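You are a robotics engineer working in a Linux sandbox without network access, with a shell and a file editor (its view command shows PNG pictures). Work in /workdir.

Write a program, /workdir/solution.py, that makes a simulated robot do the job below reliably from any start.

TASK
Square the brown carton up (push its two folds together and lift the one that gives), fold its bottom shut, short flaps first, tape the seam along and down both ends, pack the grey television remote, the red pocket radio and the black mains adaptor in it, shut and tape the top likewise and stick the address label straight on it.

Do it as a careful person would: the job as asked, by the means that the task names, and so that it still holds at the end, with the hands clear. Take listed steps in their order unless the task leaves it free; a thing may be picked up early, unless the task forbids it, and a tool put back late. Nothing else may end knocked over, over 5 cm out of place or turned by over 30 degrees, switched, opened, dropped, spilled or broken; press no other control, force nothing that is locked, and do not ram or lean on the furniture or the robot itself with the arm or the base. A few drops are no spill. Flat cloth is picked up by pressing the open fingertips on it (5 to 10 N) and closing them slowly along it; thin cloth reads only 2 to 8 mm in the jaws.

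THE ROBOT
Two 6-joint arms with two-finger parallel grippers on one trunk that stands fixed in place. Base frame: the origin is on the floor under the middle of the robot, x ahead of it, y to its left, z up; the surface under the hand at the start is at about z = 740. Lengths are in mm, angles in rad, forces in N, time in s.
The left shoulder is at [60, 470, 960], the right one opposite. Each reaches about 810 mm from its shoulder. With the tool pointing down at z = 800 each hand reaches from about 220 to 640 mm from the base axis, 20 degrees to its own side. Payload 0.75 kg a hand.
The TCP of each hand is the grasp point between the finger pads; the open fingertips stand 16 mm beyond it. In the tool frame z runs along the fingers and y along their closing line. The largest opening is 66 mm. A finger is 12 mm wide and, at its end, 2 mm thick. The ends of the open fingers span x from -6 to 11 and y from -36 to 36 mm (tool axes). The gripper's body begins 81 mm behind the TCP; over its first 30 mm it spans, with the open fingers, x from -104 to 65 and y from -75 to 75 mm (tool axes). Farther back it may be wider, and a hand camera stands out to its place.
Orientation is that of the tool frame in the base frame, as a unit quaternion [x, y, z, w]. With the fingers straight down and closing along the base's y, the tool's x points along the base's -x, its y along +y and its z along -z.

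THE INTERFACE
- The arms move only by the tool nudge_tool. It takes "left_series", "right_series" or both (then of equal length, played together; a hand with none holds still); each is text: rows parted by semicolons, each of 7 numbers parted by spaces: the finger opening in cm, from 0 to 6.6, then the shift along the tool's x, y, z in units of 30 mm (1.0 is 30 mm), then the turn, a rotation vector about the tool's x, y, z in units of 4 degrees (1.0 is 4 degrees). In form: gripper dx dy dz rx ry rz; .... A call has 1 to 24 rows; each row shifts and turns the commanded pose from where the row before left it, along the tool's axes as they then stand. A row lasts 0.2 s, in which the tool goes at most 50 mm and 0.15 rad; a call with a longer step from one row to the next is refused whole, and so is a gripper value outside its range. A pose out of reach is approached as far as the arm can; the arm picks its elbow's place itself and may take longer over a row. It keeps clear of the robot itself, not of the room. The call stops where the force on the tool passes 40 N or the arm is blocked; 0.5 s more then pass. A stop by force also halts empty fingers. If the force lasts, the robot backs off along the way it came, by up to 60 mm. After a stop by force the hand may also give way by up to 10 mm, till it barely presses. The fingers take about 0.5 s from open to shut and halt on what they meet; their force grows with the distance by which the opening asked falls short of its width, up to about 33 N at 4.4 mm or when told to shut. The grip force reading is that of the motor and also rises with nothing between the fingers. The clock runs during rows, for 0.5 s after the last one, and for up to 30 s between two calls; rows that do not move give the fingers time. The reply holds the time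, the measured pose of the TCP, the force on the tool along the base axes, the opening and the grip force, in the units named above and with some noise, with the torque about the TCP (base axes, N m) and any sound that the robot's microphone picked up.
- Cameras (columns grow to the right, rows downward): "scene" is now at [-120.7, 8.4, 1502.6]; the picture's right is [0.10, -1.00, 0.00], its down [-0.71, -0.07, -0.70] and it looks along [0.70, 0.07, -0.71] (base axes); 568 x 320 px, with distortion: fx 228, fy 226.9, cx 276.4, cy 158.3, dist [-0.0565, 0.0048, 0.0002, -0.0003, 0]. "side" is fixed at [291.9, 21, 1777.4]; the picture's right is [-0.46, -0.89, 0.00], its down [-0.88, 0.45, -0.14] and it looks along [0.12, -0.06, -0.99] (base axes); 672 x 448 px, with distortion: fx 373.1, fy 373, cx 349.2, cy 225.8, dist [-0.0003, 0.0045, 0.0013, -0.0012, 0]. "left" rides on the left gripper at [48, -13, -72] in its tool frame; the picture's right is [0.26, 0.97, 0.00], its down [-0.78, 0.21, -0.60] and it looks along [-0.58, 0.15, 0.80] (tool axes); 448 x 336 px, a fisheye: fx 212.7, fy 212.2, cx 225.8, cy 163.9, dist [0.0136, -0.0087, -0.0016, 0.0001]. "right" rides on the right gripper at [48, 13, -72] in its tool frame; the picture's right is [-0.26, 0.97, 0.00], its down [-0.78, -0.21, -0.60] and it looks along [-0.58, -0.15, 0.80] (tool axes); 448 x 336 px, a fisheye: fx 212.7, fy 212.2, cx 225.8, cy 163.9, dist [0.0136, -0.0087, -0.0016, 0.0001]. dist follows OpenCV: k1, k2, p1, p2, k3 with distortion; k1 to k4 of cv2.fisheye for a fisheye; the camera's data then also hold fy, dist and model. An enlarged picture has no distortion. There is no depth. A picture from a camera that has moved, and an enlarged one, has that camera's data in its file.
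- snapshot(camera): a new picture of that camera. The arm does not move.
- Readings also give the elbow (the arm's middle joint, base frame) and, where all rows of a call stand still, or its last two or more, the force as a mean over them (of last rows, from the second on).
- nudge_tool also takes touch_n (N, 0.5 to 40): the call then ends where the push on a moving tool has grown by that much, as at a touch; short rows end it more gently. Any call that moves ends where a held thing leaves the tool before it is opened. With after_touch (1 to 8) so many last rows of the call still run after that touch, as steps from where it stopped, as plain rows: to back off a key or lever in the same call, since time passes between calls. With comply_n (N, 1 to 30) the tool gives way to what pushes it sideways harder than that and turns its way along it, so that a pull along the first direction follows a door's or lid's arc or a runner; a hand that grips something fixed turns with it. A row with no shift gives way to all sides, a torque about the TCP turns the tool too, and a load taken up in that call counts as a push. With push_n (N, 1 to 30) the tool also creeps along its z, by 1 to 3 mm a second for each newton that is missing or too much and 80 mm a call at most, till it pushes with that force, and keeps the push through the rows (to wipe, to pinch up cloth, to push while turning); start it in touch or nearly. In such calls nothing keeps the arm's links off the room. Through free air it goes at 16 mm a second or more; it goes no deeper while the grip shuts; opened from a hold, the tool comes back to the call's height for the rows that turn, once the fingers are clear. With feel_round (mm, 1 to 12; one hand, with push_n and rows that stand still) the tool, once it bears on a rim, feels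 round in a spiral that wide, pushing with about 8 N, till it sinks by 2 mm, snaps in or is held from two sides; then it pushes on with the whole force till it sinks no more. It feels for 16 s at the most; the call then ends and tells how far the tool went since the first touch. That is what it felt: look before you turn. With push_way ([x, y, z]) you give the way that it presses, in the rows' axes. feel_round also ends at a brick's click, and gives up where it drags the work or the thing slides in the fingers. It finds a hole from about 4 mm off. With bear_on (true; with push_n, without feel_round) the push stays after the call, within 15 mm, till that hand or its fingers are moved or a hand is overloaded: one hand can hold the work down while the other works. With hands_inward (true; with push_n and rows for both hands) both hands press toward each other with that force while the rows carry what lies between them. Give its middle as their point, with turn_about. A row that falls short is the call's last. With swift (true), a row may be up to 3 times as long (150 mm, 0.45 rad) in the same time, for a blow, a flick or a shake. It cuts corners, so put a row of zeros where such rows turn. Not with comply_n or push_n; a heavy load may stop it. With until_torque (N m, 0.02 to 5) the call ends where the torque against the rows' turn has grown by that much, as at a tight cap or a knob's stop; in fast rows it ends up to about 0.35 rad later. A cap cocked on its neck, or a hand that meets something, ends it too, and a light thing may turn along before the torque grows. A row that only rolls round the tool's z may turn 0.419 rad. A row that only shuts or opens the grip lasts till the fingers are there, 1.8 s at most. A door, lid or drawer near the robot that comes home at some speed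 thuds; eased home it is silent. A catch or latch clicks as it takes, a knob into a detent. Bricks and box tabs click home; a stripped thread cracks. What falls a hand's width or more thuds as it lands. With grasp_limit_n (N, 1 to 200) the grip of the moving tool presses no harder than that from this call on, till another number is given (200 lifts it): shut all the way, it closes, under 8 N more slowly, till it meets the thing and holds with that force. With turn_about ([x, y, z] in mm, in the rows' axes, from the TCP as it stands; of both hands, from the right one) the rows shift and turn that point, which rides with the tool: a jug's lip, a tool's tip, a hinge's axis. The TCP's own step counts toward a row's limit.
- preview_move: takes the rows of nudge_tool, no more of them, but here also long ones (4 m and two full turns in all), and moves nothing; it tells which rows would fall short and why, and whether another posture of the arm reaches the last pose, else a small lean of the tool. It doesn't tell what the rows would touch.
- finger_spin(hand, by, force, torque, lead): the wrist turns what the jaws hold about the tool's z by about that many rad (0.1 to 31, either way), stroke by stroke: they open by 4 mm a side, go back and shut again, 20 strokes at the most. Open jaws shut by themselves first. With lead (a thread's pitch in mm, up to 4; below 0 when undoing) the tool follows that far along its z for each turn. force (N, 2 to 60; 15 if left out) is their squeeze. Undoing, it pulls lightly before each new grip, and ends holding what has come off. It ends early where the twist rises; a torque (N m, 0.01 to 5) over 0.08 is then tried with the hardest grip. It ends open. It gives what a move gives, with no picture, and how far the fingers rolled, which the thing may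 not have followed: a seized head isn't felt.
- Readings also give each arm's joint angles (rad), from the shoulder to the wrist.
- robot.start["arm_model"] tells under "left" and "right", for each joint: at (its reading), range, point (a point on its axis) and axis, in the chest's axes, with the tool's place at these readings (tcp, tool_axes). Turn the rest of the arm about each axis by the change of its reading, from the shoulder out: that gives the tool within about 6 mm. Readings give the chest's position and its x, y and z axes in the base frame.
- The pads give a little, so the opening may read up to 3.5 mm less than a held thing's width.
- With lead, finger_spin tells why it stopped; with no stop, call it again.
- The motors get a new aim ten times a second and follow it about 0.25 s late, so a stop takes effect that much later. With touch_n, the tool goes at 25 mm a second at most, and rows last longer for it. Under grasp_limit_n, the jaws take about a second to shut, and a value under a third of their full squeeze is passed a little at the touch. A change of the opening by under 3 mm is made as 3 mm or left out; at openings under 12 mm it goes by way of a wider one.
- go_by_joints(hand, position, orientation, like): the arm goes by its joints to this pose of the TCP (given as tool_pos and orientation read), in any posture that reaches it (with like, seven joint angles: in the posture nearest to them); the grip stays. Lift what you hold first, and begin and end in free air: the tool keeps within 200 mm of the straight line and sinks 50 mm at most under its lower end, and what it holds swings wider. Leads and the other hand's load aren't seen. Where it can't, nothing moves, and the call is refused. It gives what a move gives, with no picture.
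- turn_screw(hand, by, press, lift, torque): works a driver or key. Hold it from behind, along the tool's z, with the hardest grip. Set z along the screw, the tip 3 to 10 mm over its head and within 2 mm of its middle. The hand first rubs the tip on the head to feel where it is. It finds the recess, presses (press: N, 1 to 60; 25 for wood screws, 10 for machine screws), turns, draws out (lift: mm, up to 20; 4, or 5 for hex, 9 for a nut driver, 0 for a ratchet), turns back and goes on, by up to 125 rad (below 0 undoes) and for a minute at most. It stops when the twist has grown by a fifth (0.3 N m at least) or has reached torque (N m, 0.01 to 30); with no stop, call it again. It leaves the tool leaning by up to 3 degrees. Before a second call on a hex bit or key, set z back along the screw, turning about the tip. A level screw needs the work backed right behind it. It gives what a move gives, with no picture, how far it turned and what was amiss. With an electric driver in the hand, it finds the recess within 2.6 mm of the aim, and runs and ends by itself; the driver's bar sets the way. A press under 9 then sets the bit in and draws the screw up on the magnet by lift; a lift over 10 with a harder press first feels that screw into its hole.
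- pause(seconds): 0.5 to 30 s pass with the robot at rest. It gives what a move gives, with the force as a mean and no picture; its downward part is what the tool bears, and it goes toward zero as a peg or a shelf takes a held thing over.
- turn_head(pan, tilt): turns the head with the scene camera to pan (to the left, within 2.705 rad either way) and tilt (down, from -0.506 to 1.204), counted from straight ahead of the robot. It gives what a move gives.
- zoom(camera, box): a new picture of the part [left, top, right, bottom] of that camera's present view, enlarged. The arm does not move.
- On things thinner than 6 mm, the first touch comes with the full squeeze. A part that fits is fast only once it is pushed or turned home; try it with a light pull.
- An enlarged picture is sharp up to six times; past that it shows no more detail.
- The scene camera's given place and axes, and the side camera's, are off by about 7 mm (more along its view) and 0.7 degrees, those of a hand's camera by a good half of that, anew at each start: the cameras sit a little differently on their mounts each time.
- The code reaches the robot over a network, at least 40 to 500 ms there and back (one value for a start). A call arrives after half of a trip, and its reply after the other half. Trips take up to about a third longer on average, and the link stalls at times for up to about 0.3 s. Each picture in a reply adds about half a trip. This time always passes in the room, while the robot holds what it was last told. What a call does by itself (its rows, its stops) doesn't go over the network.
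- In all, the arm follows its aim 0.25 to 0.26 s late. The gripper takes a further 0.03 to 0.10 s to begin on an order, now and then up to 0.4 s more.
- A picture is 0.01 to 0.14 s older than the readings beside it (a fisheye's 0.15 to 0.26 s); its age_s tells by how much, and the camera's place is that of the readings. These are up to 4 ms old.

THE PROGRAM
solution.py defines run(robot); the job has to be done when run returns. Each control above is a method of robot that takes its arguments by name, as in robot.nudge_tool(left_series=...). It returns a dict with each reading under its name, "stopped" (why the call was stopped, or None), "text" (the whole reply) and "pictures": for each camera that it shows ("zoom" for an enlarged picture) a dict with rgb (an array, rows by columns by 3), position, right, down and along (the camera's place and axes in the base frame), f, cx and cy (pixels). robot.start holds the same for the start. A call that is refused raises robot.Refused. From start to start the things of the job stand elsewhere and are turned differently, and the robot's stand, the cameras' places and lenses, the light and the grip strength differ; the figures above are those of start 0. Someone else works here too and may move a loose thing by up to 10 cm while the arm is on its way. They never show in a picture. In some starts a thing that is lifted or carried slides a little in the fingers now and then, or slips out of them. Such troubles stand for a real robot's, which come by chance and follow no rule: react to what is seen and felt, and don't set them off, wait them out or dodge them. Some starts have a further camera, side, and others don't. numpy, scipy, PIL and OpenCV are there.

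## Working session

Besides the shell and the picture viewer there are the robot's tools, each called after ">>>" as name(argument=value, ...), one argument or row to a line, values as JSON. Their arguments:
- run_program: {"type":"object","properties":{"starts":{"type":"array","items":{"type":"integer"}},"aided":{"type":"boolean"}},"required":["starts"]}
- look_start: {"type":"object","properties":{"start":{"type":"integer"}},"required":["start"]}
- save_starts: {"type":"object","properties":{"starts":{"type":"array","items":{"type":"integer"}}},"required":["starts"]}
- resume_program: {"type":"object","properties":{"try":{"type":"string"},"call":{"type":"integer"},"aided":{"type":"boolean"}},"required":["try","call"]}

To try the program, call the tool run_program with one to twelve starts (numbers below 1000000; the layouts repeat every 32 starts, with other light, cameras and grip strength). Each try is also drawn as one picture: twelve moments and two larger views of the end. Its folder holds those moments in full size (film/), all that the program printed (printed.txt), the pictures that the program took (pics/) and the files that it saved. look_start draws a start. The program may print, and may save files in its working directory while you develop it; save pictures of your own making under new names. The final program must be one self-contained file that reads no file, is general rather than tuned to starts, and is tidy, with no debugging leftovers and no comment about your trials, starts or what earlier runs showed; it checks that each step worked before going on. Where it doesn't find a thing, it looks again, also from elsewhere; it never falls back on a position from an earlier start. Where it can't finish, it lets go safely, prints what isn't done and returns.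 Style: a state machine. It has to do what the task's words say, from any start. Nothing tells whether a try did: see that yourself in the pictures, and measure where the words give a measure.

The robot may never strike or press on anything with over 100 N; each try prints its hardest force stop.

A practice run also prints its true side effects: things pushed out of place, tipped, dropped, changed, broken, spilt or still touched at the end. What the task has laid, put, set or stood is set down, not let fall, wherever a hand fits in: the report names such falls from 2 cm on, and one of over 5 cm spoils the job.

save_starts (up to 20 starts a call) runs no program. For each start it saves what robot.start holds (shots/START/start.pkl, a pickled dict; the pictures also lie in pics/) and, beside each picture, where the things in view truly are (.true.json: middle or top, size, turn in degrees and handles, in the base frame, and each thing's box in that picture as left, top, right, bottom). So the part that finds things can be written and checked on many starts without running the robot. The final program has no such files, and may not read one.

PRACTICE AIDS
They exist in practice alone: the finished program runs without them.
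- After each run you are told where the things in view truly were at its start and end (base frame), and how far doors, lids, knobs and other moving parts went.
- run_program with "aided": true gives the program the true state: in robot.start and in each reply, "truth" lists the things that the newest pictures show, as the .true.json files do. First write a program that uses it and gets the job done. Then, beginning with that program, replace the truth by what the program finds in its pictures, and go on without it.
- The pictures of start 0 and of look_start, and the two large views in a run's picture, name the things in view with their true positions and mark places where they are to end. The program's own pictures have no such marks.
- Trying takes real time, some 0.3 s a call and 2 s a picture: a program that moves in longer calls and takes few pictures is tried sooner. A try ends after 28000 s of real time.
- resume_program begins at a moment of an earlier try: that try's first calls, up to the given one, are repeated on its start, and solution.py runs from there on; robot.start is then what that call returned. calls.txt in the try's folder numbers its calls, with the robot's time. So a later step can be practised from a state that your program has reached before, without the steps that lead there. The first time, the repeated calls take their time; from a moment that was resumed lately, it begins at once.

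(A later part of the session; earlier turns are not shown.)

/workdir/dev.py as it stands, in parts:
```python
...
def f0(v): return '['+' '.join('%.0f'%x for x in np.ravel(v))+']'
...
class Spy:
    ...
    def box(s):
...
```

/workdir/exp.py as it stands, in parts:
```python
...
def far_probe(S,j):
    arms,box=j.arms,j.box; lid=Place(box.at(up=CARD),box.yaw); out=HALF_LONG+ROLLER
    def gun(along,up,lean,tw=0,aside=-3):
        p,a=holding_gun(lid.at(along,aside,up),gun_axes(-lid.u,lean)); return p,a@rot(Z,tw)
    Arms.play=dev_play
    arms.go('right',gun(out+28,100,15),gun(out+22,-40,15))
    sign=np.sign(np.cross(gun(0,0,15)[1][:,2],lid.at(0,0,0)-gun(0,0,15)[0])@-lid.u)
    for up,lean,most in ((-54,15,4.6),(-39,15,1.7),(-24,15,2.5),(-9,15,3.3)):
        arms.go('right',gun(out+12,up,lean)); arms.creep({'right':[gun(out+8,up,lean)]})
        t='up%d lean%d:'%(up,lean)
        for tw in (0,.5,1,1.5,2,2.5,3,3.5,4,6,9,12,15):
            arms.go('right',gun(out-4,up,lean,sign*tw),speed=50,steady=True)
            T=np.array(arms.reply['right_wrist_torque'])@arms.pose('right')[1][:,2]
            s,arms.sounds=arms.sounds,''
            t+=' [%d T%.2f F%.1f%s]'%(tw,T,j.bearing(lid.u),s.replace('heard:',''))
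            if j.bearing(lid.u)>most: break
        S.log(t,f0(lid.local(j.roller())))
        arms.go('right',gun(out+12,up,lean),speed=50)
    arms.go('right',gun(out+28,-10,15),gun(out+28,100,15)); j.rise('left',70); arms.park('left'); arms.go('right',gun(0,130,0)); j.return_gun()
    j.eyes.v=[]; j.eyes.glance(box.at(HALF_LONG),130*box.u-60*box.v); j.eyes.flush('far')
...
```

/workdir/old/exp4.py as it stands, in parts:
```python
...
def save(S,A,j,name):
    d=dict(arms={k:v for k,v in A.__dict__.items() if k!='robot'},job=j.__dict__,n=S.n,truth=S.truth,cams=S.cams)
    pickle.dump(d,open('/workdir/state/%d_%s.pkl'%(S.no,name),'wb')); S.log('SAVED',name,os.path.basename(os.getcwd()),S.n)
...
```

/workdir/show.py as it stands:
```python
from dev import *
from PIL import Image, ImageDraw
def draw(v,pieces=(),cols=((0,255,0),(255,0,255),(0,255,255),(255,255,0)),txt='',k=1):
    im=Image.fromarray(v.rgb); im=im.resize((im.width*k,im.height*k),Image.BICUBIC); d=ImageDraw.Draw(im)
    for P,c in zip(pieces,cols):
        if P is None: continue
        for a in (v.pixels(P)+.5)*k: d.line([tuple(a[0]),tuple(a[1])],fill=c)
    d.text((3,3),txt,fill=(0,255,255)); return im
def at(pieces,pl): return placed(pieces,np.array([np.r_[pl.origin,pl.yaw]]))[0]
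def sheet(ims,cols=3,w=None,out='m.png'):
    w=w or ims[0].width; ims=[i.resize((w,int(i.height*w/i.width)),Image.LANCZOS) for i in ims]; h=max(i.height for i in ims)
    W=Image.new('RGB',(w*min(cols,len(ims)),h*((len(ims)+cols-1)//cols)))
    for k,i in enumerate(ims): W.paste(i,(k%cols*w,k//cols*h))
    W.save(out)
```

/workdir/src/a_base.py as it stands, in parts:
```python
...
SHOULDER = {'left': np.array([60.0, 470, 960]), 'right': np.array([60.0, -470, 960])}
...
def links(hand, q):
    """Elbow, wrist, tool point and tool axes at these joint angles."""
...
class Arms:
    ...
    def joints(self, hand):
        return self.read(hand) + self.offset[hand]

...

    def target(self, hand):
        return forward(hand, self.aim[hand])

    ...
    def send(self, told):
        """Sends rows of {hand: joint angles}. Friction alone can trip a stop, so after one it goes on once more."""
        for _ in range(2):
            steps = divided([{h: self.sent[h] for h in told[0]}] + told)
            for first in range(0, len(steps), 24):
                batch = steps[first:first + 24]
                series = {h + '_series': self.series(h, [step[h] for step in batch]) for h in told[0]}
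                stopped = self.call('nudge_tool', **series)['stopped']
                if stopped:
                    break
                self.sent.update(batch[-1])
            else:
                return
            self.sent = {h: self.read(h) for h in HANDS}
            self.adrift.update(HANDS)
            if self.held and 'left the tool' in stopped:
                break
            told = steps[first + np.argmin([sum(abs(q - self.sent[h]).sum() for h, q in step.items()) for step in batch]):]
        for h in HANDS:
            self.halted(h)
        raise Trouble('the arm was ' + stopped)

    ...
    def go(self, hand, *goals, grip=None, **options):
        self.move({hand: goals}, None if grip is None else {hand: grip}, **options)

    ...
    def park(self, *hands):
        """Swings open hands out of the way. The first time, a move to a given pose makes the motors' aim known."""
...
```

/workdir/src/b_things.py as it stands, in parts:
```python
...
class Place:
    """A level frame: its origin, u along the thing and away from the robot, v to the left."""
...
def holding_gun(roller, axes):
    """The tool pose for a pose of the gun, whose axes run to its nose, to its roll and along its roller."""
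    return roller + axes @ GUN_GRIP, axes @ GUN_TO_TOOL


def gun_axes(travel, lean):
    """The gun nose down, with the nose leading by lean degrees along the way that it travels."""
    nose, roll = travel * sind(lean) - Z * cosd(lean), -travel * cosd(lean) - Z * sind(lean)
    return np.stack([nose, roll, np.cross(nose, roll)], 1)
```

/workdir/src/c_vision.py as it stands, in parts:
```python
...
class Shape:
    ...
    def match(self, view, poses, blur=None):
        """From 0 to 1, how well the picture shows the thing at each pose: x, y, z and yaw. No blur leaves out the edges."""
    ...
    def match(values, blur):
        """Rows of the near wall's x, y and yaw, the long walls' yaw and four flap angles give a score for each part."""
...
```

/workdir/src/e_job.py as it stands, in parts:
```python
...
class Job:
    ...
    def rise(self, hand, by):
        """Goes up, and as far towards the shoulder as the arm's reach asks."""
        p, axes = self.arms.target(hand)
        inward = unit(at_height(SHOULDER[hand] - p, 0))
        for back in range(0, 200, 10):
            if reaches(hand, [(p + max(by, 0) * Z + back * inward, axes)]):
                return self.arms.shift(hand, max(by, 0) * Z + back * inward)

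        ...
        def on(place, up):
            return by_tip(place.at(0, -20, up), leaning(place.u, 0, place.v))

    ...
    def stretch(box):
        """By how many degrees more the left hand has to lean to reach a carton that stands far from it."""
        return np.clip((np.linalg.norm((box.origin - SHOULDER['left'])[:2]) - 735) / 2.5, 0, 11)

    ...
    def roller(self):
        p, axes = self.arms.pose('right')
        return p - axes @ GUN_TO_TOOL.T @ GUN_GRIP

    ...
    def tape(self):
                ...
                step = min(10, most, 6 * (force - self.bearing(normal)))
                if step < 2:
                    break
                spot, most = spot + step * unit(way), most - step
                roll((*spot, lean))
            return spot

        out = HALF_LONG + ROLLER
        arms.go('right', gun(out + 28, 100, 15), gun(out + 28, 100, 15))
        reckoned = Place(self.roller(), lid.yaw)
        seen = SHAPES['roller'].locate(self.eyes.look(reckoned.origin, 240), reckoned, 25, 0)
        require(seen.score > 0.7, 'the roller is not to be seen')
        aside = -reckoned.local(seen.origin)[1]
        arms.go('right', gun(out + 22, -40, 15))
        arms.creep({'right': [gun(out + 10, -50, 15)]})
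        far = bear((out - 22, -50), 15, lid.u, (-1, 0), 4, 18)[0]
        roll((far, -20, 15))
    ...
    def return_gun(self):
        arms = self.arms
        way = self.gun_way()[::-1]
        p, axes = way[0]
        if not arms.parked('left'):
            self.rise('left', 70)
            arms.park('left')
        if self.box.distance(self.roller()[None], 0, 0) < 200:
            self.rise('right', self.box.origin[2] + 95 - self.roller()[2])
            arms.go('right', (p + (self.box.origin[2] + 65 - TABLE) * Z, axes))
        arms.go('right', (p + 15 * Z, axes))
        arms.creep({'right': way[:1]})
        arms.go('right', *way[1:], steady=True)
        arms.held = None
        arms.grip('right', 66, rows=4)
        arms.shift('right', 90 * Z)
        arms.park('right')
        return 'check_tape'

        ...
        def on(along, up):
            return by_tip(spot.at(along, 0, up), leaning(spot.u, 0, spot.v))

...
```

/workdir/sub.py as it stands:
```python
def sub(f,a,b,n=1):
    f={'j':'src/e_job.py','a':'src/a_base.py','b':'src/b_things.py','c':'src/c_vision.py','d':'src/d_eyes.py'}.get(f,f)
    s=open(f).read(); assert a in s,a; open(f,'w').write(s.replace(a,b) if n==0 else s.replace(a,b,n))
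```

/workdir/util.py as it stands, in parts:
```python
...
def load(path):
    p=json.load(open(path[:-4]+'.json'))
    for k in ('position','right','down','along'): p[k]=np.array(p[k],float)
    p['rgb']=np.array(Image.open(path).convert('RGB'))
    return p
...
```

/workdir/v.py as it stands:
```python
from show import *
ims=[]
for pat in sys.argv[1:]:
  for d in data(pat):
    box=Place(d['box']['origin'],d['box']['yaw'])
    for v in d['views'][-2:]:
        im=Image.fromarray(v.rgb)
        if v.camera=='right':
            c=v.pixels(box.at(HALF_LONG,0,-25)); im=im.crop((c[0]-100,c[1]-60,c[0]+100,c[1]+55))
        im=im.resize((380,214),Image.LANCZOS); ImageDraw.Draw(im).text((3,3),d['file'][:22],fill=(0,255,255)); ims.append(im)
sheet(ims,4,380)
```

>>> resume_program(
  try="067_start38",
  call=150,
  aided=true,
)

```text
start 38: the program ran to its end; ended at 322 s after 56 calls; force stops 2, the hardest at 40 N; side effects: parcel gun is still touched; picture: runs/070_start38/film.png
truly, at the start (base frame, mm): grey television remote middle [426.0, 89.0, 750.0], turned 80.0 degrees; brown carton inside top [483.0, -220.0, 818.0], turned -89.0 degrees; red pocket radio middle [387.0, -11.0, 754.0], turned -62.0 degrees; black mains adaptor middle [614.0, 48.0, 755.0], turned -89.0 degrees; address label middle [680.0, -143.0, 815.0], turned -76.0 degrees; brown carton back bottom flap middle [442.0, -371.0, 751.0], turned to 0.0 degrees (shut 90.0, open 0.0); brown carton front bottom flap middle [439.0, -221.0, 742.0], turned to 0.0 degrees (shut 90.0, open 0.0); brown carton back wall middle [526.0, -369.0, 751.0], turned to 178.0 degrees (shut 90.0, open 0.0); brown carton left bottom flap middle [442.0, -186.0, 748.0], turned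 to 0.0 degrees (shut 90.0, open 0.0); brown carton right bottom flap middle [447.0, -406.0, 744.0], turned to -0.0 degrees (shut 90.0, open 0.0); brown carton left wall middle [522.0, -184.0, 748.0], turned to 2.0 degrees (shut 90.0, open 0.0); brown carton right wall middle [527.0, -405.0, 744.0], turned to 2.0 degrees (shut 90.0, open 0.0); brown carton back top flap middle [610.0, -368.0, 751.0], turned to 0.0 degrees (shut 90.0, open 0.0); brown carton front top flap middle [606.0, -218.0, 742.0], turned to 0.0 degrees (shut 90.0, open 0.0); brown carton left top flap middle [602.0, -183.0, 748.0], turned to 0.0 degrees (shut 90.0, open 0.0); red tape gun middle [504.0, -575.0, 769.0], turned 9.0 degrees
truly, at the end (base frame, mm): brown carton middle [420.0, -96.0, 861.0], turned 174.0 degrees; grey television remote middle [426.0, 89.0, 750.0], turned 80.0 degrees; brown carton inside top [412.0, -173.0, 901.0], turned 174.0 degrees; red pocket radio middle [386.0, -10.0, 754.0], turned -62.0 degrees; black mains adaptor middle [614.0, 48.0, 755.0], turned -89.0 degrees; address label middle [680.0, -143.0, 815.0], turned -76.0 degrees; red tape gun middle [666.0, -195.0, 1089.0], turned 168.0 degrees; brown carton left bottom flap middle [488.0, -182.0, 903.0], turned to 89.7 degrees (shut 90.0, open 0.0); brown carton back bottom flap middle [414.0, -212.0, 907.0], turned to 90.0 degrees (shut 90.0, open 0.0); brown carton front bottom flap middle [416.0, -134.0, 907.0], turned to 90.0 degrees (shut 90.0, open 0.0); label feeder middle [705.0, -137.0, 777.0], turned -76.0 degrees; brown carton back wall middle [411.0, -250.0, 861.0], turned to 87.6 degrees (shut 90.0, open 0.0); brown carton left top flap middle [526.0, -185.0, 782.0], turned to -0.0 degrees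 (shut 90.0, open 0.0); brown carton right bottom flap middle [342.0, -164.0, 903.0], turned to 89.7 degrees (shut 90.0, open 0.0); carton leaflet middle [785.0, -441.0, 873.0], turned -91.0 degrees
truly, parts that move: brown carton back bottom flap turns from 90 (shut) to 0 (open) degrees: 0 at the start, 0 to 90.3 on the way, 90 at the end; brown carton front bottom flap turns from 90 (shut) to 0 (open) degrees: 0 at the start, 0 to 90.3 on the way, 90 at the end; brown carton back wall turns from 90 (shut) to 0 (open) degrees: 178 at the start, 87.6 to 178 on the way, 87.6 at the end; brown carton left bottom flap turns from 90 (shut) to 0 (open) degrees: 0 at the start, 0 to 89.7 on the way, 89.7 at the end; brown carton right bottom flap turns from 90 (shut) to 0 (open) degrees: -0 at the start, -0 to 90.1 on the way, 89.7 at the end; brown carton left wall turns from 90 (shut) to 0 (open) degrees: 2 at the start, 2 to 2 on the way, 2 at the end; brown carton right wall turns from 90 (shut) to 0 (open) degrees: 2 at the start, 2 to 92.4 on the way, 92.4 at the end; brown carton back top flap turns from 90 (shut) to 0 (open) degrees: 0 at the start, -1 to 0 on the way, -1 at the end
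```

```bash
cd /workdir; cat runs/070_start38/log.txt | cut -c1-420; python3 v.py '070*/data/*far' || cp runs/070_start38/film.png m.png
```

```text
resumed /workdir/state/069_start38_150.pkl
== tape call 150 t 264
     #164 heard: rip
up-54 lean15: [0 T-0.00 F-0.1] [0 T-0.15 F0.8] [1 T-0.30 F1.7] [1 T-0.33 F1.8] [2 T-0.47 F2.6] [2 T-0.53 F3.0] [3 T-0.55 F3.1] [3 T-0.62 F3.6] [4 T-0.60 F3.4] [6 T-0.71 F4.1] [9 T-0.83 F4.9 rip] [106 -7 -44]
up-39 lean15: [0 T-0.02 F-0.0] [0 T-0.08 F0.3] [1 T-0.00 F-0.2] [1 T-0.18 F0.9] [2 T-0.26 F1.4] [2 T-0.44 F2.5] [118 -3 -36]
up-24 lean15: [0 T0.01 F-0.2] [0 T-0.07 F0.3] [1 T-0.13 F0.6] [1 T-0.12 F0.5] [2 T-0.26 F1.4] [2 T-0.36 F2.0] [3 T-0.54 F3.1] [117 -1 -19]
     #196 heard: rip
up-9 lean15: [0 T0.00 F-0.1] [0 T-0.09 F0.4] [1 T-0.07 F0.3] [1 T-0.02 F-0.1] [2 T0.01 F-0.3] [2 T-0.05 F0.1] [3 T-0.16 F0.8] [3 T-0.25 F1.3] [4 T-0.28 F1.5] [6 T-0.50 F2.8 rip] [9 T-0.11 F0.4] [12 T-0.15 F0.5] [15 T-0.06 F-0.2] [80 -8 23]
     #205 STOP stopped in row 2 (right hand): the force on the tool passed its limit at 40 N (the reading
     #206 STOP stopped in row 3 (right hand): the force on the tool passed its limit at 40 N (the reading
Traceback (most recent call last):job.Trouble: the arm was stopped in row 3 (right hand): the force on the tool passed its limit at 40 N (the readings are from after the stop); the commanded pose is now the measured one
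Traceback (most recent call last):
  File "/workdir/v.py", line 11, in <module>
    sheet(ims,4,380)
    ~~~~~^^^^^^^^^^^
  File "/workdir/show.py", line 11, in sheet
    w=w or ims[0].width; ims=[i.resize((w,int(i.height*w/i.width)),Image.LANCZOS) for i in ims]; h=max(i.height for i in ims)
                                                                                                   ~~~^^^^^^^^^^^^^^^^^^^^^^^
ValueError: max() iterable argument is empty
```

View /workdir/m.png

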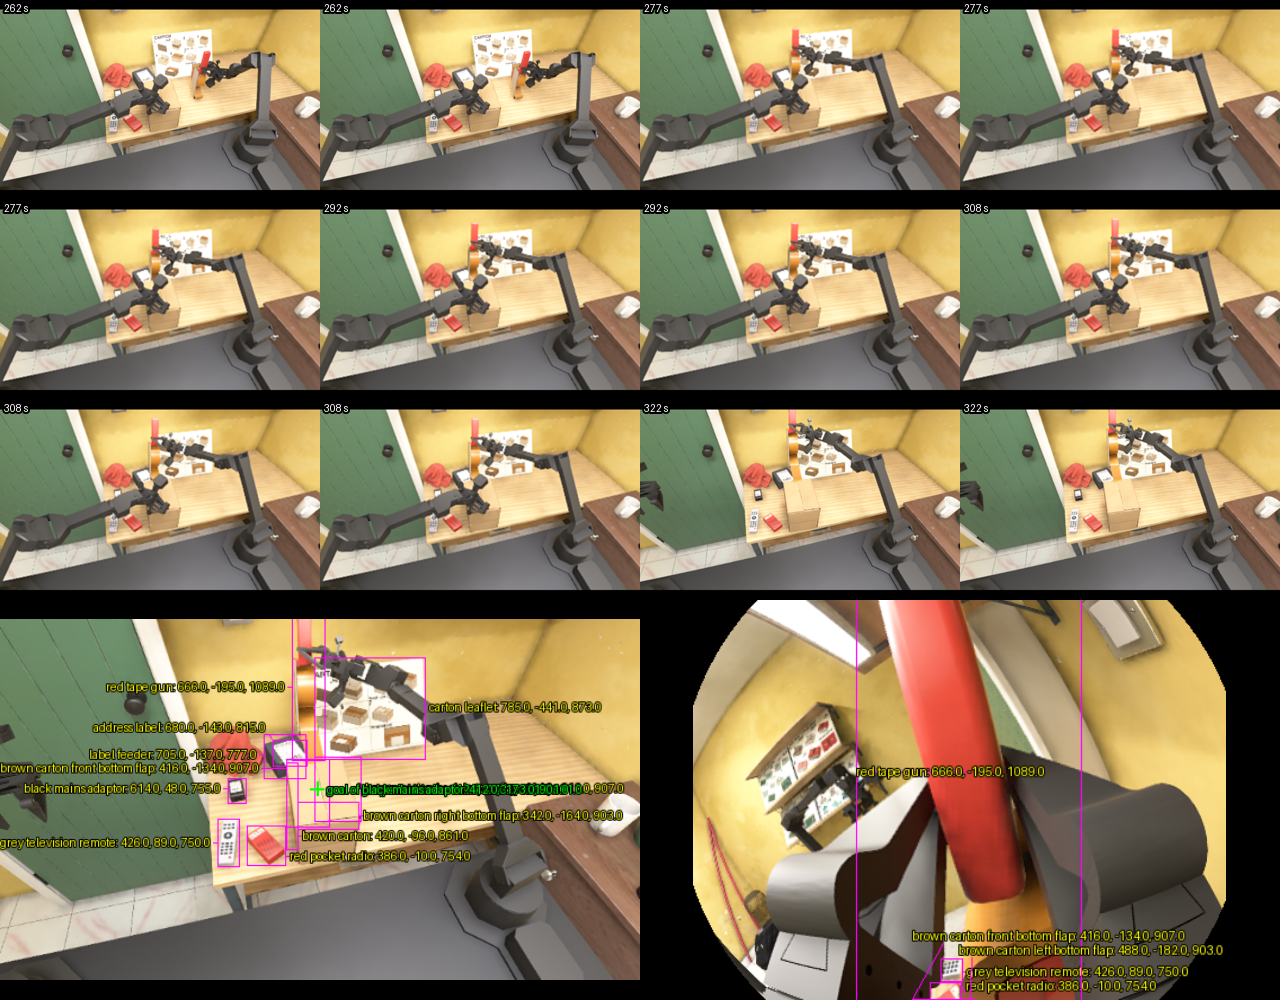

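```bash
cd /workdir; python3 - <<'E'
from sub import sub
sub('j',"self.box.origin[2] + 95 - self.roller()[2]","self.box.origin[2] + 75 - self.roller()[2]")
sub('j',"arms.go('right', gun(out + 28, 100, 15), gun(out + 28, 100, 15))","arms.go('right', gun(out + 28, 80, 15), gun(out + 28, 80, 15))")
sub('exp.py',"arms.go('right',gun(out+28,-10,15),gun(out+28,100,15)); j.rise('left',70); arms.park('left'); arms.go('right',gun(0,130,0)); j.return_gun()","arms.go('right',gun(out+28,-10,15),gun(out+28,70,15)); j.return_gun()")
sub('exp.py',"gun(out+28,100,15),gun(out+22","gun(out+28,80,15),gun(out+22")
sub('exp.py',"((-54,15,4.6),(-39,15,1.7),(-24,15,2.5),(-9,15,3.3))","((-46,15,1.7),(-32,15,3.2),(-18,15,5.5))")
E
```

```text
(no output)
```

>>> resume_program(
  try="067_start38",
  call=150,
  aided=true,
)

```text
start 38: the program ran to its end; ended at 271 s after 3 calls; force stops 2, the hardest at 40 N; side effects: parcel back bottom is still touched; parcel front bottom is still touched; parcel gun is still touched; picture: runs/071_start38/film.png
truly, at the start (base frame, mm): grey television remote middle [426.0, 89.0, 750.0], turned 80.0 degrees; brown carton inside top [483.0, -220.0, 818.0], turned -89.0 degrees; red pocket radio middle [387.0, -11.0, 754.0], turned -62.0 degrees; black mains adaptor middle [614.0, 48.0, 755.0], turned -89.0 degrees; address label middle [680.0, -143.0, 815.0], turned -76.0 degrees; brown carton back bottom flap middle [442.0, -371.0, 751.0], turned to 0.0 degrees (shut 90.0, open 0.0); brown carton front bottom flap middle [439.0, -221.0, 742.0], turned to 0.0 degrees (shut 90.0, open 0.0); brown carton back wall middle [526.0, -369.0, 751.0], turned to 178.0 degrees (shut 90.0, open 0.0); brown carton left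 bottom flap middle [442.0, -186.0, 748.0], turned to 0.0 degrees (shut 90.0, open 0.0); brown carton right bottom flap middle [447.0, -406.0, 744.0], turned to -0.0 degrees (shut 90.0, open 0.0); brown carton left wall middle [522.0, -184.0, 748.0], turned to 2.0 degrees (shut 90.0, open 0.0); brown carton right wall middle [527.0, -405.0, 744.0], turned to 2.0 degrees (shut 90.0, open 0.0); brown carton back top flap middle [610.0, -368.0, 751.0], turned to 0.0 degrees (shut 90.0, open 0.0); brown carton front top flap middle [606.0, -218.0, 742.0], turned to 0.0 degrees (shut 90.0, open 0.0); brown carton left top flap middle [602.0, -183.0, 748.0], turned to 0.0 degrees (shut 90.0, open 0.0); red tape gun middle [504.0, -575.0, 769.0], turned 9.0 degrees
truly, at the end (base frame, mm): brown carton middle [420.0, -99.0, 861.0], turned 175.0 degrees; grey television remote middle [426.0, 89.0, 750.0], turned 80.0 degrees; brown carton inside top [413.0, -175.0, 901.0], turned 175.0 degrees; red pocket radio middle [386.0, -10.0, 754.0], turned -62.0 degrees; black mains adaptor middle [614.0, 48.0, 755.0], turned -89.0 degrees; address label middle [680.0, -143.0, 815.0], turned -76.0 degrees; brown carton right bottom flap middle [343.0, -167.0, 903.0], turned to 89.7 degrees (shut 90.0, open 0.0); brown carton right wall middle [305.0, -166.0, 861.0], turned to 92.4 degrees (shut 90.0, open 0.0); red tape gun middle [642.0, -192.0, 968.0], turned 168.0 degrees; brown carton front bottom flap middle [417.0, -137.0, 908.0], turned to 88.5 degrees (shut 90.0, open 0.0); brown carton back bottom flap middle [416.0, -215.0, 908.0], turned to 88.8 degrees (shut 90.0, open 0.0); brown carton back wall middle [413.0, -253.0, 861.0], turned to 87.6 degrees (shut 90.0, open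 0.0); brown carton right top flap middle [305.0, -165.0, 782.0], turned to 0.0 degrees (shut 90.0, open 0.0); brown carton front top flap middle [420.0, -100.0, 778.0], turned to 1.7 degrees (shut 90.0, open 0.0); brown carton back top flap middle [413.0, -253.0, 778.0], turned to 0.0 degrees (shut 90.0, open 0.0); brown carton left wall middle [528.0, -186.0, 861.0], turned to 92.4 degrees (shut 90.0, open 0.0)
truly, parts that move: brown carton back bottom flap turns from 90 (shut) to 0 (open) degrees: 0 at the start, 0 to 90.3 on the way, 88.8 at the end; brown carton front bottom flap turns from 90 (shut) to 0 (open) degrees: 0 at the start, 0 to 90.3 on the way, 88.5 at the end; brown carton back wall turns from 90 (shut) to 0 (open) degrees: 178 at the start, 87.6 to 178 on the way, 87.6 at the end; brown carton left bottom flap turns from 90 (shut) to 0 (open) degrees: 0 at the start, 0 to 0 on the way, 0 at the end; brown carton right bottom flap turns from 90 (shut) to 0 (open) degrees: -0 at the start, -0 to 90.1 on the way, 89.7 at the end; brown carton left wall turns from 90 (shut) to 0 (open) degrees: 2 at the start, 2 to 92.4 on the way, 92.4 at the end; brown carton right wall turns from 90 (shut) to 0 (open) degrees: 2 at the start, 2 to 92.4 on the way, 92.4 at the end; brown carton back top flap turns from 90 (shut) to 0 (open) degrees: 0 at the start, -0.6 to 0 on the way, 0 at the end
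```

```bash
cd /workdir; cat runs/071_start38/log.txt | cut -c1-420; python3 v.py '071*/data/*far' || cp runs/071_start38/film.png m.png
```

```text
resumed /workdir/state/070_start38_150.pkl
== tape call 150 t 264
     #152 STOP stopped in row 1 (right hand): the force on the tool passed its limit at 40 N (the reading
     #153 STOP stopped in row 2 (right hand): the force on the tool passed its limit at 40 N (the reading
Traceback (most recent call last):job.Trouble: the arm was stopped in row 2 (right hand): the force on the tool passed its limit at 40 N (the readings are from after the stop); the commanded pose is now the measured one
Traceback (most recent call last):
  File "/workdir/v.py", line 11, in <module>
    sheet(ims,4,380)
    ~~~~~^^^^^^^^^^^
  File "/workdir/show.py", line 11, in sheet
    w=w or ims[0].width; ims=[i.resize((w,int(i.height*w/i.width)),Image.LANCZOS) for i in ims]; h=max(i.height for i in ims)
                                                                                                   ~~~^^^^^^^^^^^^^^^^^^^^^^^
ValueError: max() iterable argument is empty
```

View /workdir/m.png

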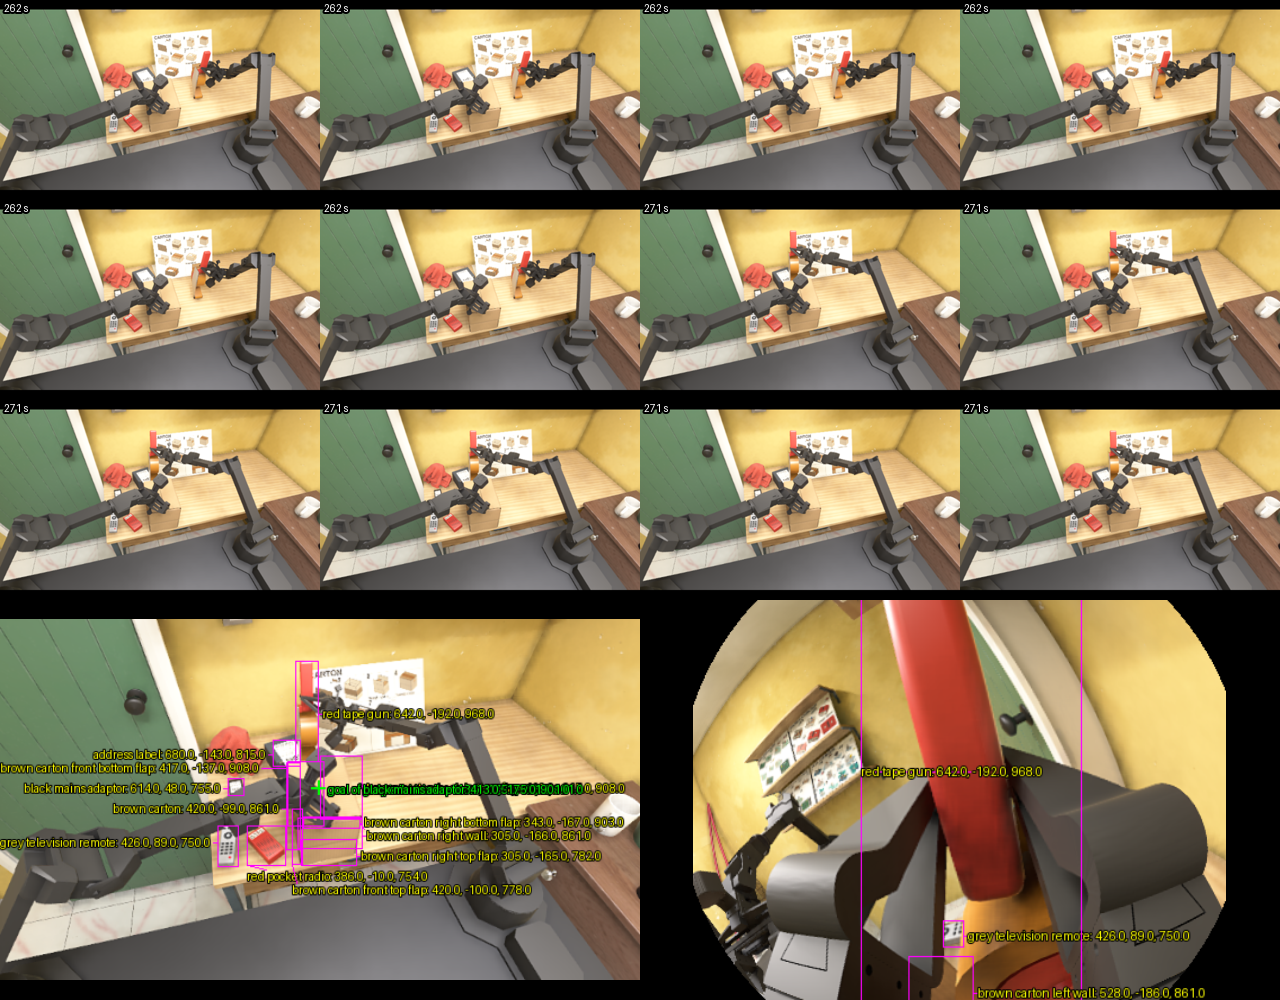

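```bash
cd /workdir; cat dry.py; python3 - <<'E'
from dev import *
for bx,by,yaw in (421,-172,-5),(400,-175,-10),(375,-175,-10),(350,-175,-10):
    lid=Place([bx,by,911],yaw); t=''
    for up,lean in (80,15),(-50,15),(80,5),(0,5),(-50,5):
        p,a=holding_gun(lid.at(125.5+(28 if up>0 else 0),0,up),gun_axes(-lid.u,lean)); w=p-200*a[:,2]
        t+=' | %d %d: %s d%.0f'%(up,lean,f0(w),np.linalg.norm(w-SHOULDER['right']))
    print(bx,t)
L=pickle.load(open('layouts.pkl','rb')); print(type(L), list(L[0].keys()) if not isinstance(L,dict) else list(L[0].keys()))
E
```

```text
"""Kinematic dry run of the job with ideal arms, for each layout."""
from dev import *
import json
Arms.play=sys.modules['dev']._play
class R:
    class Refused(Exception): pass
    def __init__(s,n):
        s.start=pickle.load(open('shots/%d/start.pkl'%n,'rb')); s.t=0
class DryArms(Arms):
    def play(s,paths,grips=None,**k):
        for h,p in paths.items(): s.aim[h]=p[-1]; s.sent[h]=p[-1]
        s.opening.update(grips or {}); s.robot.t+=.2*max(map(len,paths.values()))+.9; return True
    def read(s,h): return s.aim[h] if h in s.aim else PARK[h]
    def call(s,*a,**k): return {}
    def width(s,h): return s.w
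class DryEyes:
    def __init__(s,arms): s.arms=arms; s.seen={}
    def calibrate(s): pass
    def find(s,name):
        if name not in s.seen:
            s.T.setdefault('red tape gun',{'centre':np.array(s.T['address label']['centre'])+[-174,-410,-46],'yaw':10}); s.seen[name]=true_place(s.T,name)[1]
        return s.seen[name]
    def confirm(s,name,hand): return s.seen[name]
    def shifted(s,*a): return False
    def look(s,*a): return s
    def snapshot(s,*a): return s
    def shade(s,n,p): return np.ones(3)
    glance=RealEyes.glance
    def search(s,name,fit,guess,*a):
        if name=='opened carton': return Place(guess.origin,guess.yaw,lean=0)
        p=s.job.on_site(); p.flaps=s.job.flaps; return p
    look_twice=None
Shape.locate=lambda s,v,p,*a:Place(p.origin,p.yaw,score=1); NS['print']=lambda *a:None
_sl=Job.slide
def sl(s,flat,goal): _sl(s,flat,goal); out.append('slide%s y%.0f>%.0f'%(f0((goal.origin-flat.origin)[:2]),flat.yaw,goal.yaw))
Job.slide=sl
NS['require']=lambda *a:None; Job.bearing=lambda s,n: 0 if n@s.box.u>.5 and s.box.local(s.roller())[2]>0 else 5
_po=Job.shift_item
def po(s,hand,name,item,grip,relay): _po(s,hand,name,item,grip,relay); out.append('relay %s%s'%(name[:3],f0(grip) if hand=='left' else 'R'))
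Job.shift_item=po; Job.check_hold=lambda *a:None
NS['Arms']=DryArms; NS['Eyes']=DryEyes
L=pickle.load(open('layouts.pkl','rb'))
for n in map(int,sys.argv[1:]):
    r=R(n); j=Job(r); j.eyes.job=j; j.eyes.T={}
    j.eyes.T=L[n]
    out=[]
    for st,up in [('survey',0),('arrange',0),('arrange',0),('square',0),('stand',0),('fold_short',0),('fold_long',0),('take_gun',0),('tape',0),('return_gun',0),('check_tape',0),('turn_over',0),('spread',1),*[('pack',1)]*8,('fold_short',1),('fold_long',1),('take_gun',1),('tape',1),('return_gun',1),('check_tape',1),('take_label',1),('stick_label',1),('press_label',1)]:
        j.upright=bool(up)
        if st=='spread': j.flaps=[0,0,0,0]
        if st=='square': out.append('tilt%d'%j.tilt)
        try: getattr(j,st)()
        except Trouble as e:
            out.append('%s%d:%d %s'%(st,up,[f.lineno for f in traceback.extract_tb(sys.exc_info()[2]) if 'job' in f.filename][-1],e)); j.arms.aim=dict(PARK)
    o=[o for o in (out if os.environ.get('ALL') else dict.fromkeys(out)) if os.environ.get('ALL') or not o.startswith('relay')]
    if o: print(n,int(r.t),f0(j.site.origin[:2]),' | '.join(o).replace('does not reach','!').replace('the ','').replace('relay ','').replace(' hand',''))
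421  | 80 15: [623 -369 1103] d590 | -50 15: [595 -366 973] d546 | 80 5: [603 -367 1113] d573 | 0 5: [575 -365 1033] d531 | -50 5: [575 -365 983] d526
400  | 80 15: [584 -389 1103] d550 | -50 15: [557 -384 973] d504 | 80 5: [564 -385 1113] d534 | 0 5: [537 -380 1033] d490 | -50 5: [537 -380 983] d486
375  | 80 15: [559 -389 1103] d526 | -50 15: [532 -384 973] d480 | 80 5: [539 -385 1113] d510 | 0 5: [512 -380 1033] d466 | -50 5: [512 -380 983] d461
350  | 80 15: [534 -389 1103] d502 | -50 15: [507 -384 973] d455 | 80 5: [514 -385 1113] d487 | 0 5: [487 -380 1033] d442 | -50 5: [487 -380 983] d437
<class 'dict'> ['brown carton', 'grey television remote', 'inside', 'red pocket radio', 'black mains adaptor', 'address label', 'back wall', 'back top flap', 'back bottom flap', 'left wall', 'front top flap', 'front bottom flap', 'left top flap', 'left bottom flap', 'label feeder', 'red tape gun']
```

```bash
cd /workdir; for s in 38 33 55 59; do grep -E 'tape:(399|40.|41.)' runs/067_start$s/log.txt | head -9 | grep -oE 'F\[[^]]*\]' | tr '\n' ' '; echo; done; tail -5 runs/071_start38/calls.txt | cut -c1-700; python3 - <<'E'
import re,glob,collections,numpy as np
M=collections.defaultdict(list)
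for f in glob.glob('/workdir/runs/06[47]_start*/log.txt'):
    for l in open(f):
        m=re.match(r'#\d+ (\w+):\d+',l)
        if m:
            for h,F in re.findall(r'\|([LR])\[[^]]*\] e\[[^]]*\] F\[([^]]*)\]',l): M[m.group(1),h].append(np.linalg.norm([float(x) for x in F.split()]))
print({k[0]+k[1]:(int(np.percentile(v,90)),int(max(v))) for k,v in M.items() if max(v)>27})
E
```

```text
F[-35 -7 -9] F[5 1 2] F[31 6 -12] F[29 4 -12] F[3 -2 -13] F[2 -2 -11] F[2 -2 -12] F[0 -2 -12] F[25 5 -8] 
F[-24 -6 -7] F[3 2 1] F[21 5 -12] F[23 2 -12] F[3 -1 -15] F[2 -2 -13] F[4 -1 -13] F[2 -1 -13] F[2 -0 -12] 
F[-26 -4 -7] F[5 0 2] F[22 2 -13] F[26 0 -12] F[25 1 -12] F[24 1 -13] F[2 -2 -14] F[2 -1 -15] F[6 -0 -15] 
F[-22 -5 -6] F[4 2 1] F[21 2 -12] F[20 2 -12] F[20 2 -12] F[20 2 -12] F[0 -0 -12] F[1 -0 -13] F[2 -2 -12] 
149 262.3 s nudge_tool
150 264.5 s nudge_tool
151 268.1 s nudge_tool
152 269.4 s nudge_tool
153 270.9 s nudge_tool
{'surveyL': (25, 30), 'squareL': (27, 33), 'squareR': (25, 38), 'crease_shortR': (19, 34), 'fold_longL': (30, 37), 'fold_longR': (16, 31), 'tapeR': (25, 36), 'tapeL': (27, 32), 'riseL': (20, 29), 'check_tapeR': (28, 31), 'turn_overL': (26, 27), 'pickL': (25, 35), 'shift_itemL': (24, 31), 'pickR': (26, 29), 'take_labelR': (29, 31)}
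```

```bash
cd /workdir; python3 - <<'E'
from sub import sub
sub('a','''        """Sends rows of {hand: joint angles}. Friction alone can trip a stop, so after one it goes on once more."""
        for _ in range(2):
''','''        """Sends rows of {hand: joint angles}. Friction alone can trip a stop, most of all in a stretched arm, so it goes on."""
        stops = 0
        while stops < (6 if any(self.stretch(h) > 525 for h in told[0]) else 2):
''')
sub('a','''            if self.held and 'left the tool' in stopped:
                break
''','''            stops += 1 if 'left the tool' not in stopped else 6 if self.held else 0.4
''')
sub('a','''    def target(self, hand):''','''    def stretch(self, hand):
        return np.linalg.norm(links(hand, self.joints(hand))[1] - SHOULDER[hand])

    def target(self, hand):''')
sub('exp.py',"((-46,15,1.7),(-32,15,3.2),(-18,15,5.5))","((-46,5,1.7),(-32,5,3.2),(-18,5,5.5))")
sub('exp.py',"gun(out+28,80,15),gun(out+22,-40,15)","gun(out+28,80,5),gun(out+22,-40,5)")
sub('exp.py',"gun(out+28,-10,15),gun(out+28,70,15)","gun(out+28,-10,5),gun(out+28,70,5)")
E
```

```text
(no output)
```

>>> resume_program(
  try="067_start38",
  call=150,
  aided=true,
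)

```text
start 38: the program ran to its end; ended at 339 s after 53 calls; force stops 0; side effects: none; picture: runs/072_start38/film.png
truly, at the start (base frame, mm): grey television remote middle [426.0, 89.0, 750.0], turned 80.0 degrees; brown carton inside top [483.0, -220.0, 818.0], turned -89.0 degrees; red pocket radio middle [387.0, -11.0, 754.0], turned -62.0 degrees; black mains adaptor middle [614.0, 48.0, 755.0], turned -89.0 degrees; address label middle [680.0, -143.0, 815.0], turned -76.0 degrees; brown carton back bottom flap middle [442.0, -371.0, 751.0], turned to 0.0 degrees (shut 90.0, open 0.0); brown carton front bottom flap middle [439.0, -221.0, 742.0], turned to 0.0 degrees (shut 90.0, open 0.0); brown carton back wall middle [526.0, -369.0, 751.0], turned to 178.0 degrees (shut 90.0, open 0.0); brown carton left bottom flap middle [442.0, -186.0, 748.0], turned to 0.0 degrees (shut 90.0, open 0.0); brown carton right bottom flap middle [447.0, -406.0, 744.0], turned to -0.0 degrees (shut 90.0, open 0.0); brown carton left wall middle [522.0, -184.0, 748.0], turned to 2.0 degrees (shut 90.0, open 0.0); brown carton right wall middle [527.0, -405.0, 744.0], turned to 2.0 degrees (shut 90.0, open 0.0); brown carton back top flap middle [610.0, -368.0, 751.0], turned to 0.0 degrees (shut 90.0, open 0.0); brown carton front top flap middle [606.0, -218.0, 742.0], turned to 0.0 degrees (shut 90.0, open 0.0); brown carton left top flap middle [602.0, -183.0, 748.0], turned to 0.0 degrees (shut 90.0, open 0.0); red tape gun middle [504.0, -575.0, 769.0], turned 9.0 degrees
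truly, at the end (base frame, mm): brown carton middle [421.0, -101.0, 861.0], turned 174.0 degrees; grey television remote middle [426.0, 89.0, 750.0], turned 80.0 degrees; brown carton inside top [413.0, -177.0, 901.0], turned 174.0 degrees; red pocket radio middle [386.0, -10.0, 754.0], turned -62.0 degrees; black mains adaptor middle [614.0, 48.0, 755.0], turned -89.0 degrees; address label middle [680.0, -143.0, 815.0], turned -76.0 degrees; brown carton back bottom flap middle [414.0, -224.0, 930.0], turned to 53.3 degrees (shut 90.0, open 0.0); red tape gun middle [506.0, -569.0, 769.0], turned 10.0 degrees; brown carton back wall middle [411.0, -254.0, 861.0], turned to 87.8 degrees (shut 90.0, open 0.0); brown carton right bottom flap middle [343.0, -169.0, 904.0], turned to 88.7 degrees (shut 90.0, open 0.0); brown carton back top flap middle [412.0, -253.0, 778.0], turned to 1.4 degrees (shut 90.0, open 0.0); brown carton left bottom flap middle [489.0, -186.0, 904.0], turned to 88.7 degrees (shut 90.0, open 0.0); brown carton right wall middle [305.0, -166.0, 861.0], turned to 92.2 degrees (shut 90.0, open 0.0); brown carton front bottom flap middle [418.0, -131.0, 930.0], turned to 53.2 degrees (shut 90.0, open 0.0)
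truly, parts that move: brown carton back bottom flap turns from 90 (shut) to 0 (open) degrees: 0 at the start, 0 to 90.3 on the way, 53.3 at the end; brown carton front bottom flap turns from 90 (shut) to 0 (open) degrees: 0 at the start, 0 to 90.3 on the way, 53.2 at the end; brown carton back wall turns from 90 (shut) to 0 (open) degrees: 178 at the start, 87.6 to 178 on the way, 87.8 at the end; brown carton left bottom flap turns from 90 (shut) to 0 (open) degrees: 0 at the start, 0 to 88.7 on the way, 88.7 at the end; brown carton right bottom flap turns from 90 (shut) to 0 (open) degrees: -0 at the start, -0 to 90.1 on the way, 88.7 at the end; brown carton left wall turns from 90 (shut) to 0 (open) degrees: 2 at the start, 2 to 92.2 on the way, 92.2 at the end; brown carton right wall turns from 90 (shut) to 0 (open) degrees: 2 at the start, 2 to 92.4 on the way, 92.2 at the end; brown carton back top flap turns from 90 (shut) to 0 (open) degrees: 0 at the start, -0.7 to 1.4 on the way, 1.4 at the end
```

```bash
cd /workdir; cat runs/072_start38/log.txt | cut -c1-420; python3 v.py '072*/data/*far' 2>/dev/null || python3 -c "
from PIL import Image; Image.new('RGB',(8,8)).save('m.png')"
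```

```text
resumed /workdir/state/071_start38_150.pkl
== tape call 150 t 264
up-46 lean5: [0 T0.02 F0.0] [0 T-0.22 F1.4] [1 T-0.26 F1.6] [1 T-0.27 F1.7] [2 T-0.44 F2.6] [119 -3 -42]
up-32 lean5: [0 T0.06 F-0.2] [0 T0.00 F0.1] [1 T-0.17 F1.1] [1 T-0.25 F1.5] [2 T-0.27 F1.6] [2 T-0.47 F2.8] [3 T-0.56 F3.3] [118 -2 -28]
     #181 heard: rip
up-18 lean5: [0 T0.09 F-0.3] [0 T0.04 F-0.1] [1 T0.02 F0.0] [1 T-0.11 F0.8] [2 T-0.24 F1.5] [2 T-0.39 F2.3] [3 T-0.44 F2.6] [3 T-0.56 F3.3] [4 T-0.61 F3.5] [6 T-0.77 F4.4 rip] [9 T-0.84 F4.8] [12 T-0.92 F5.3] [15 T-1.05 F6.2] [90 -5 1]
     #185 heard: snap
```

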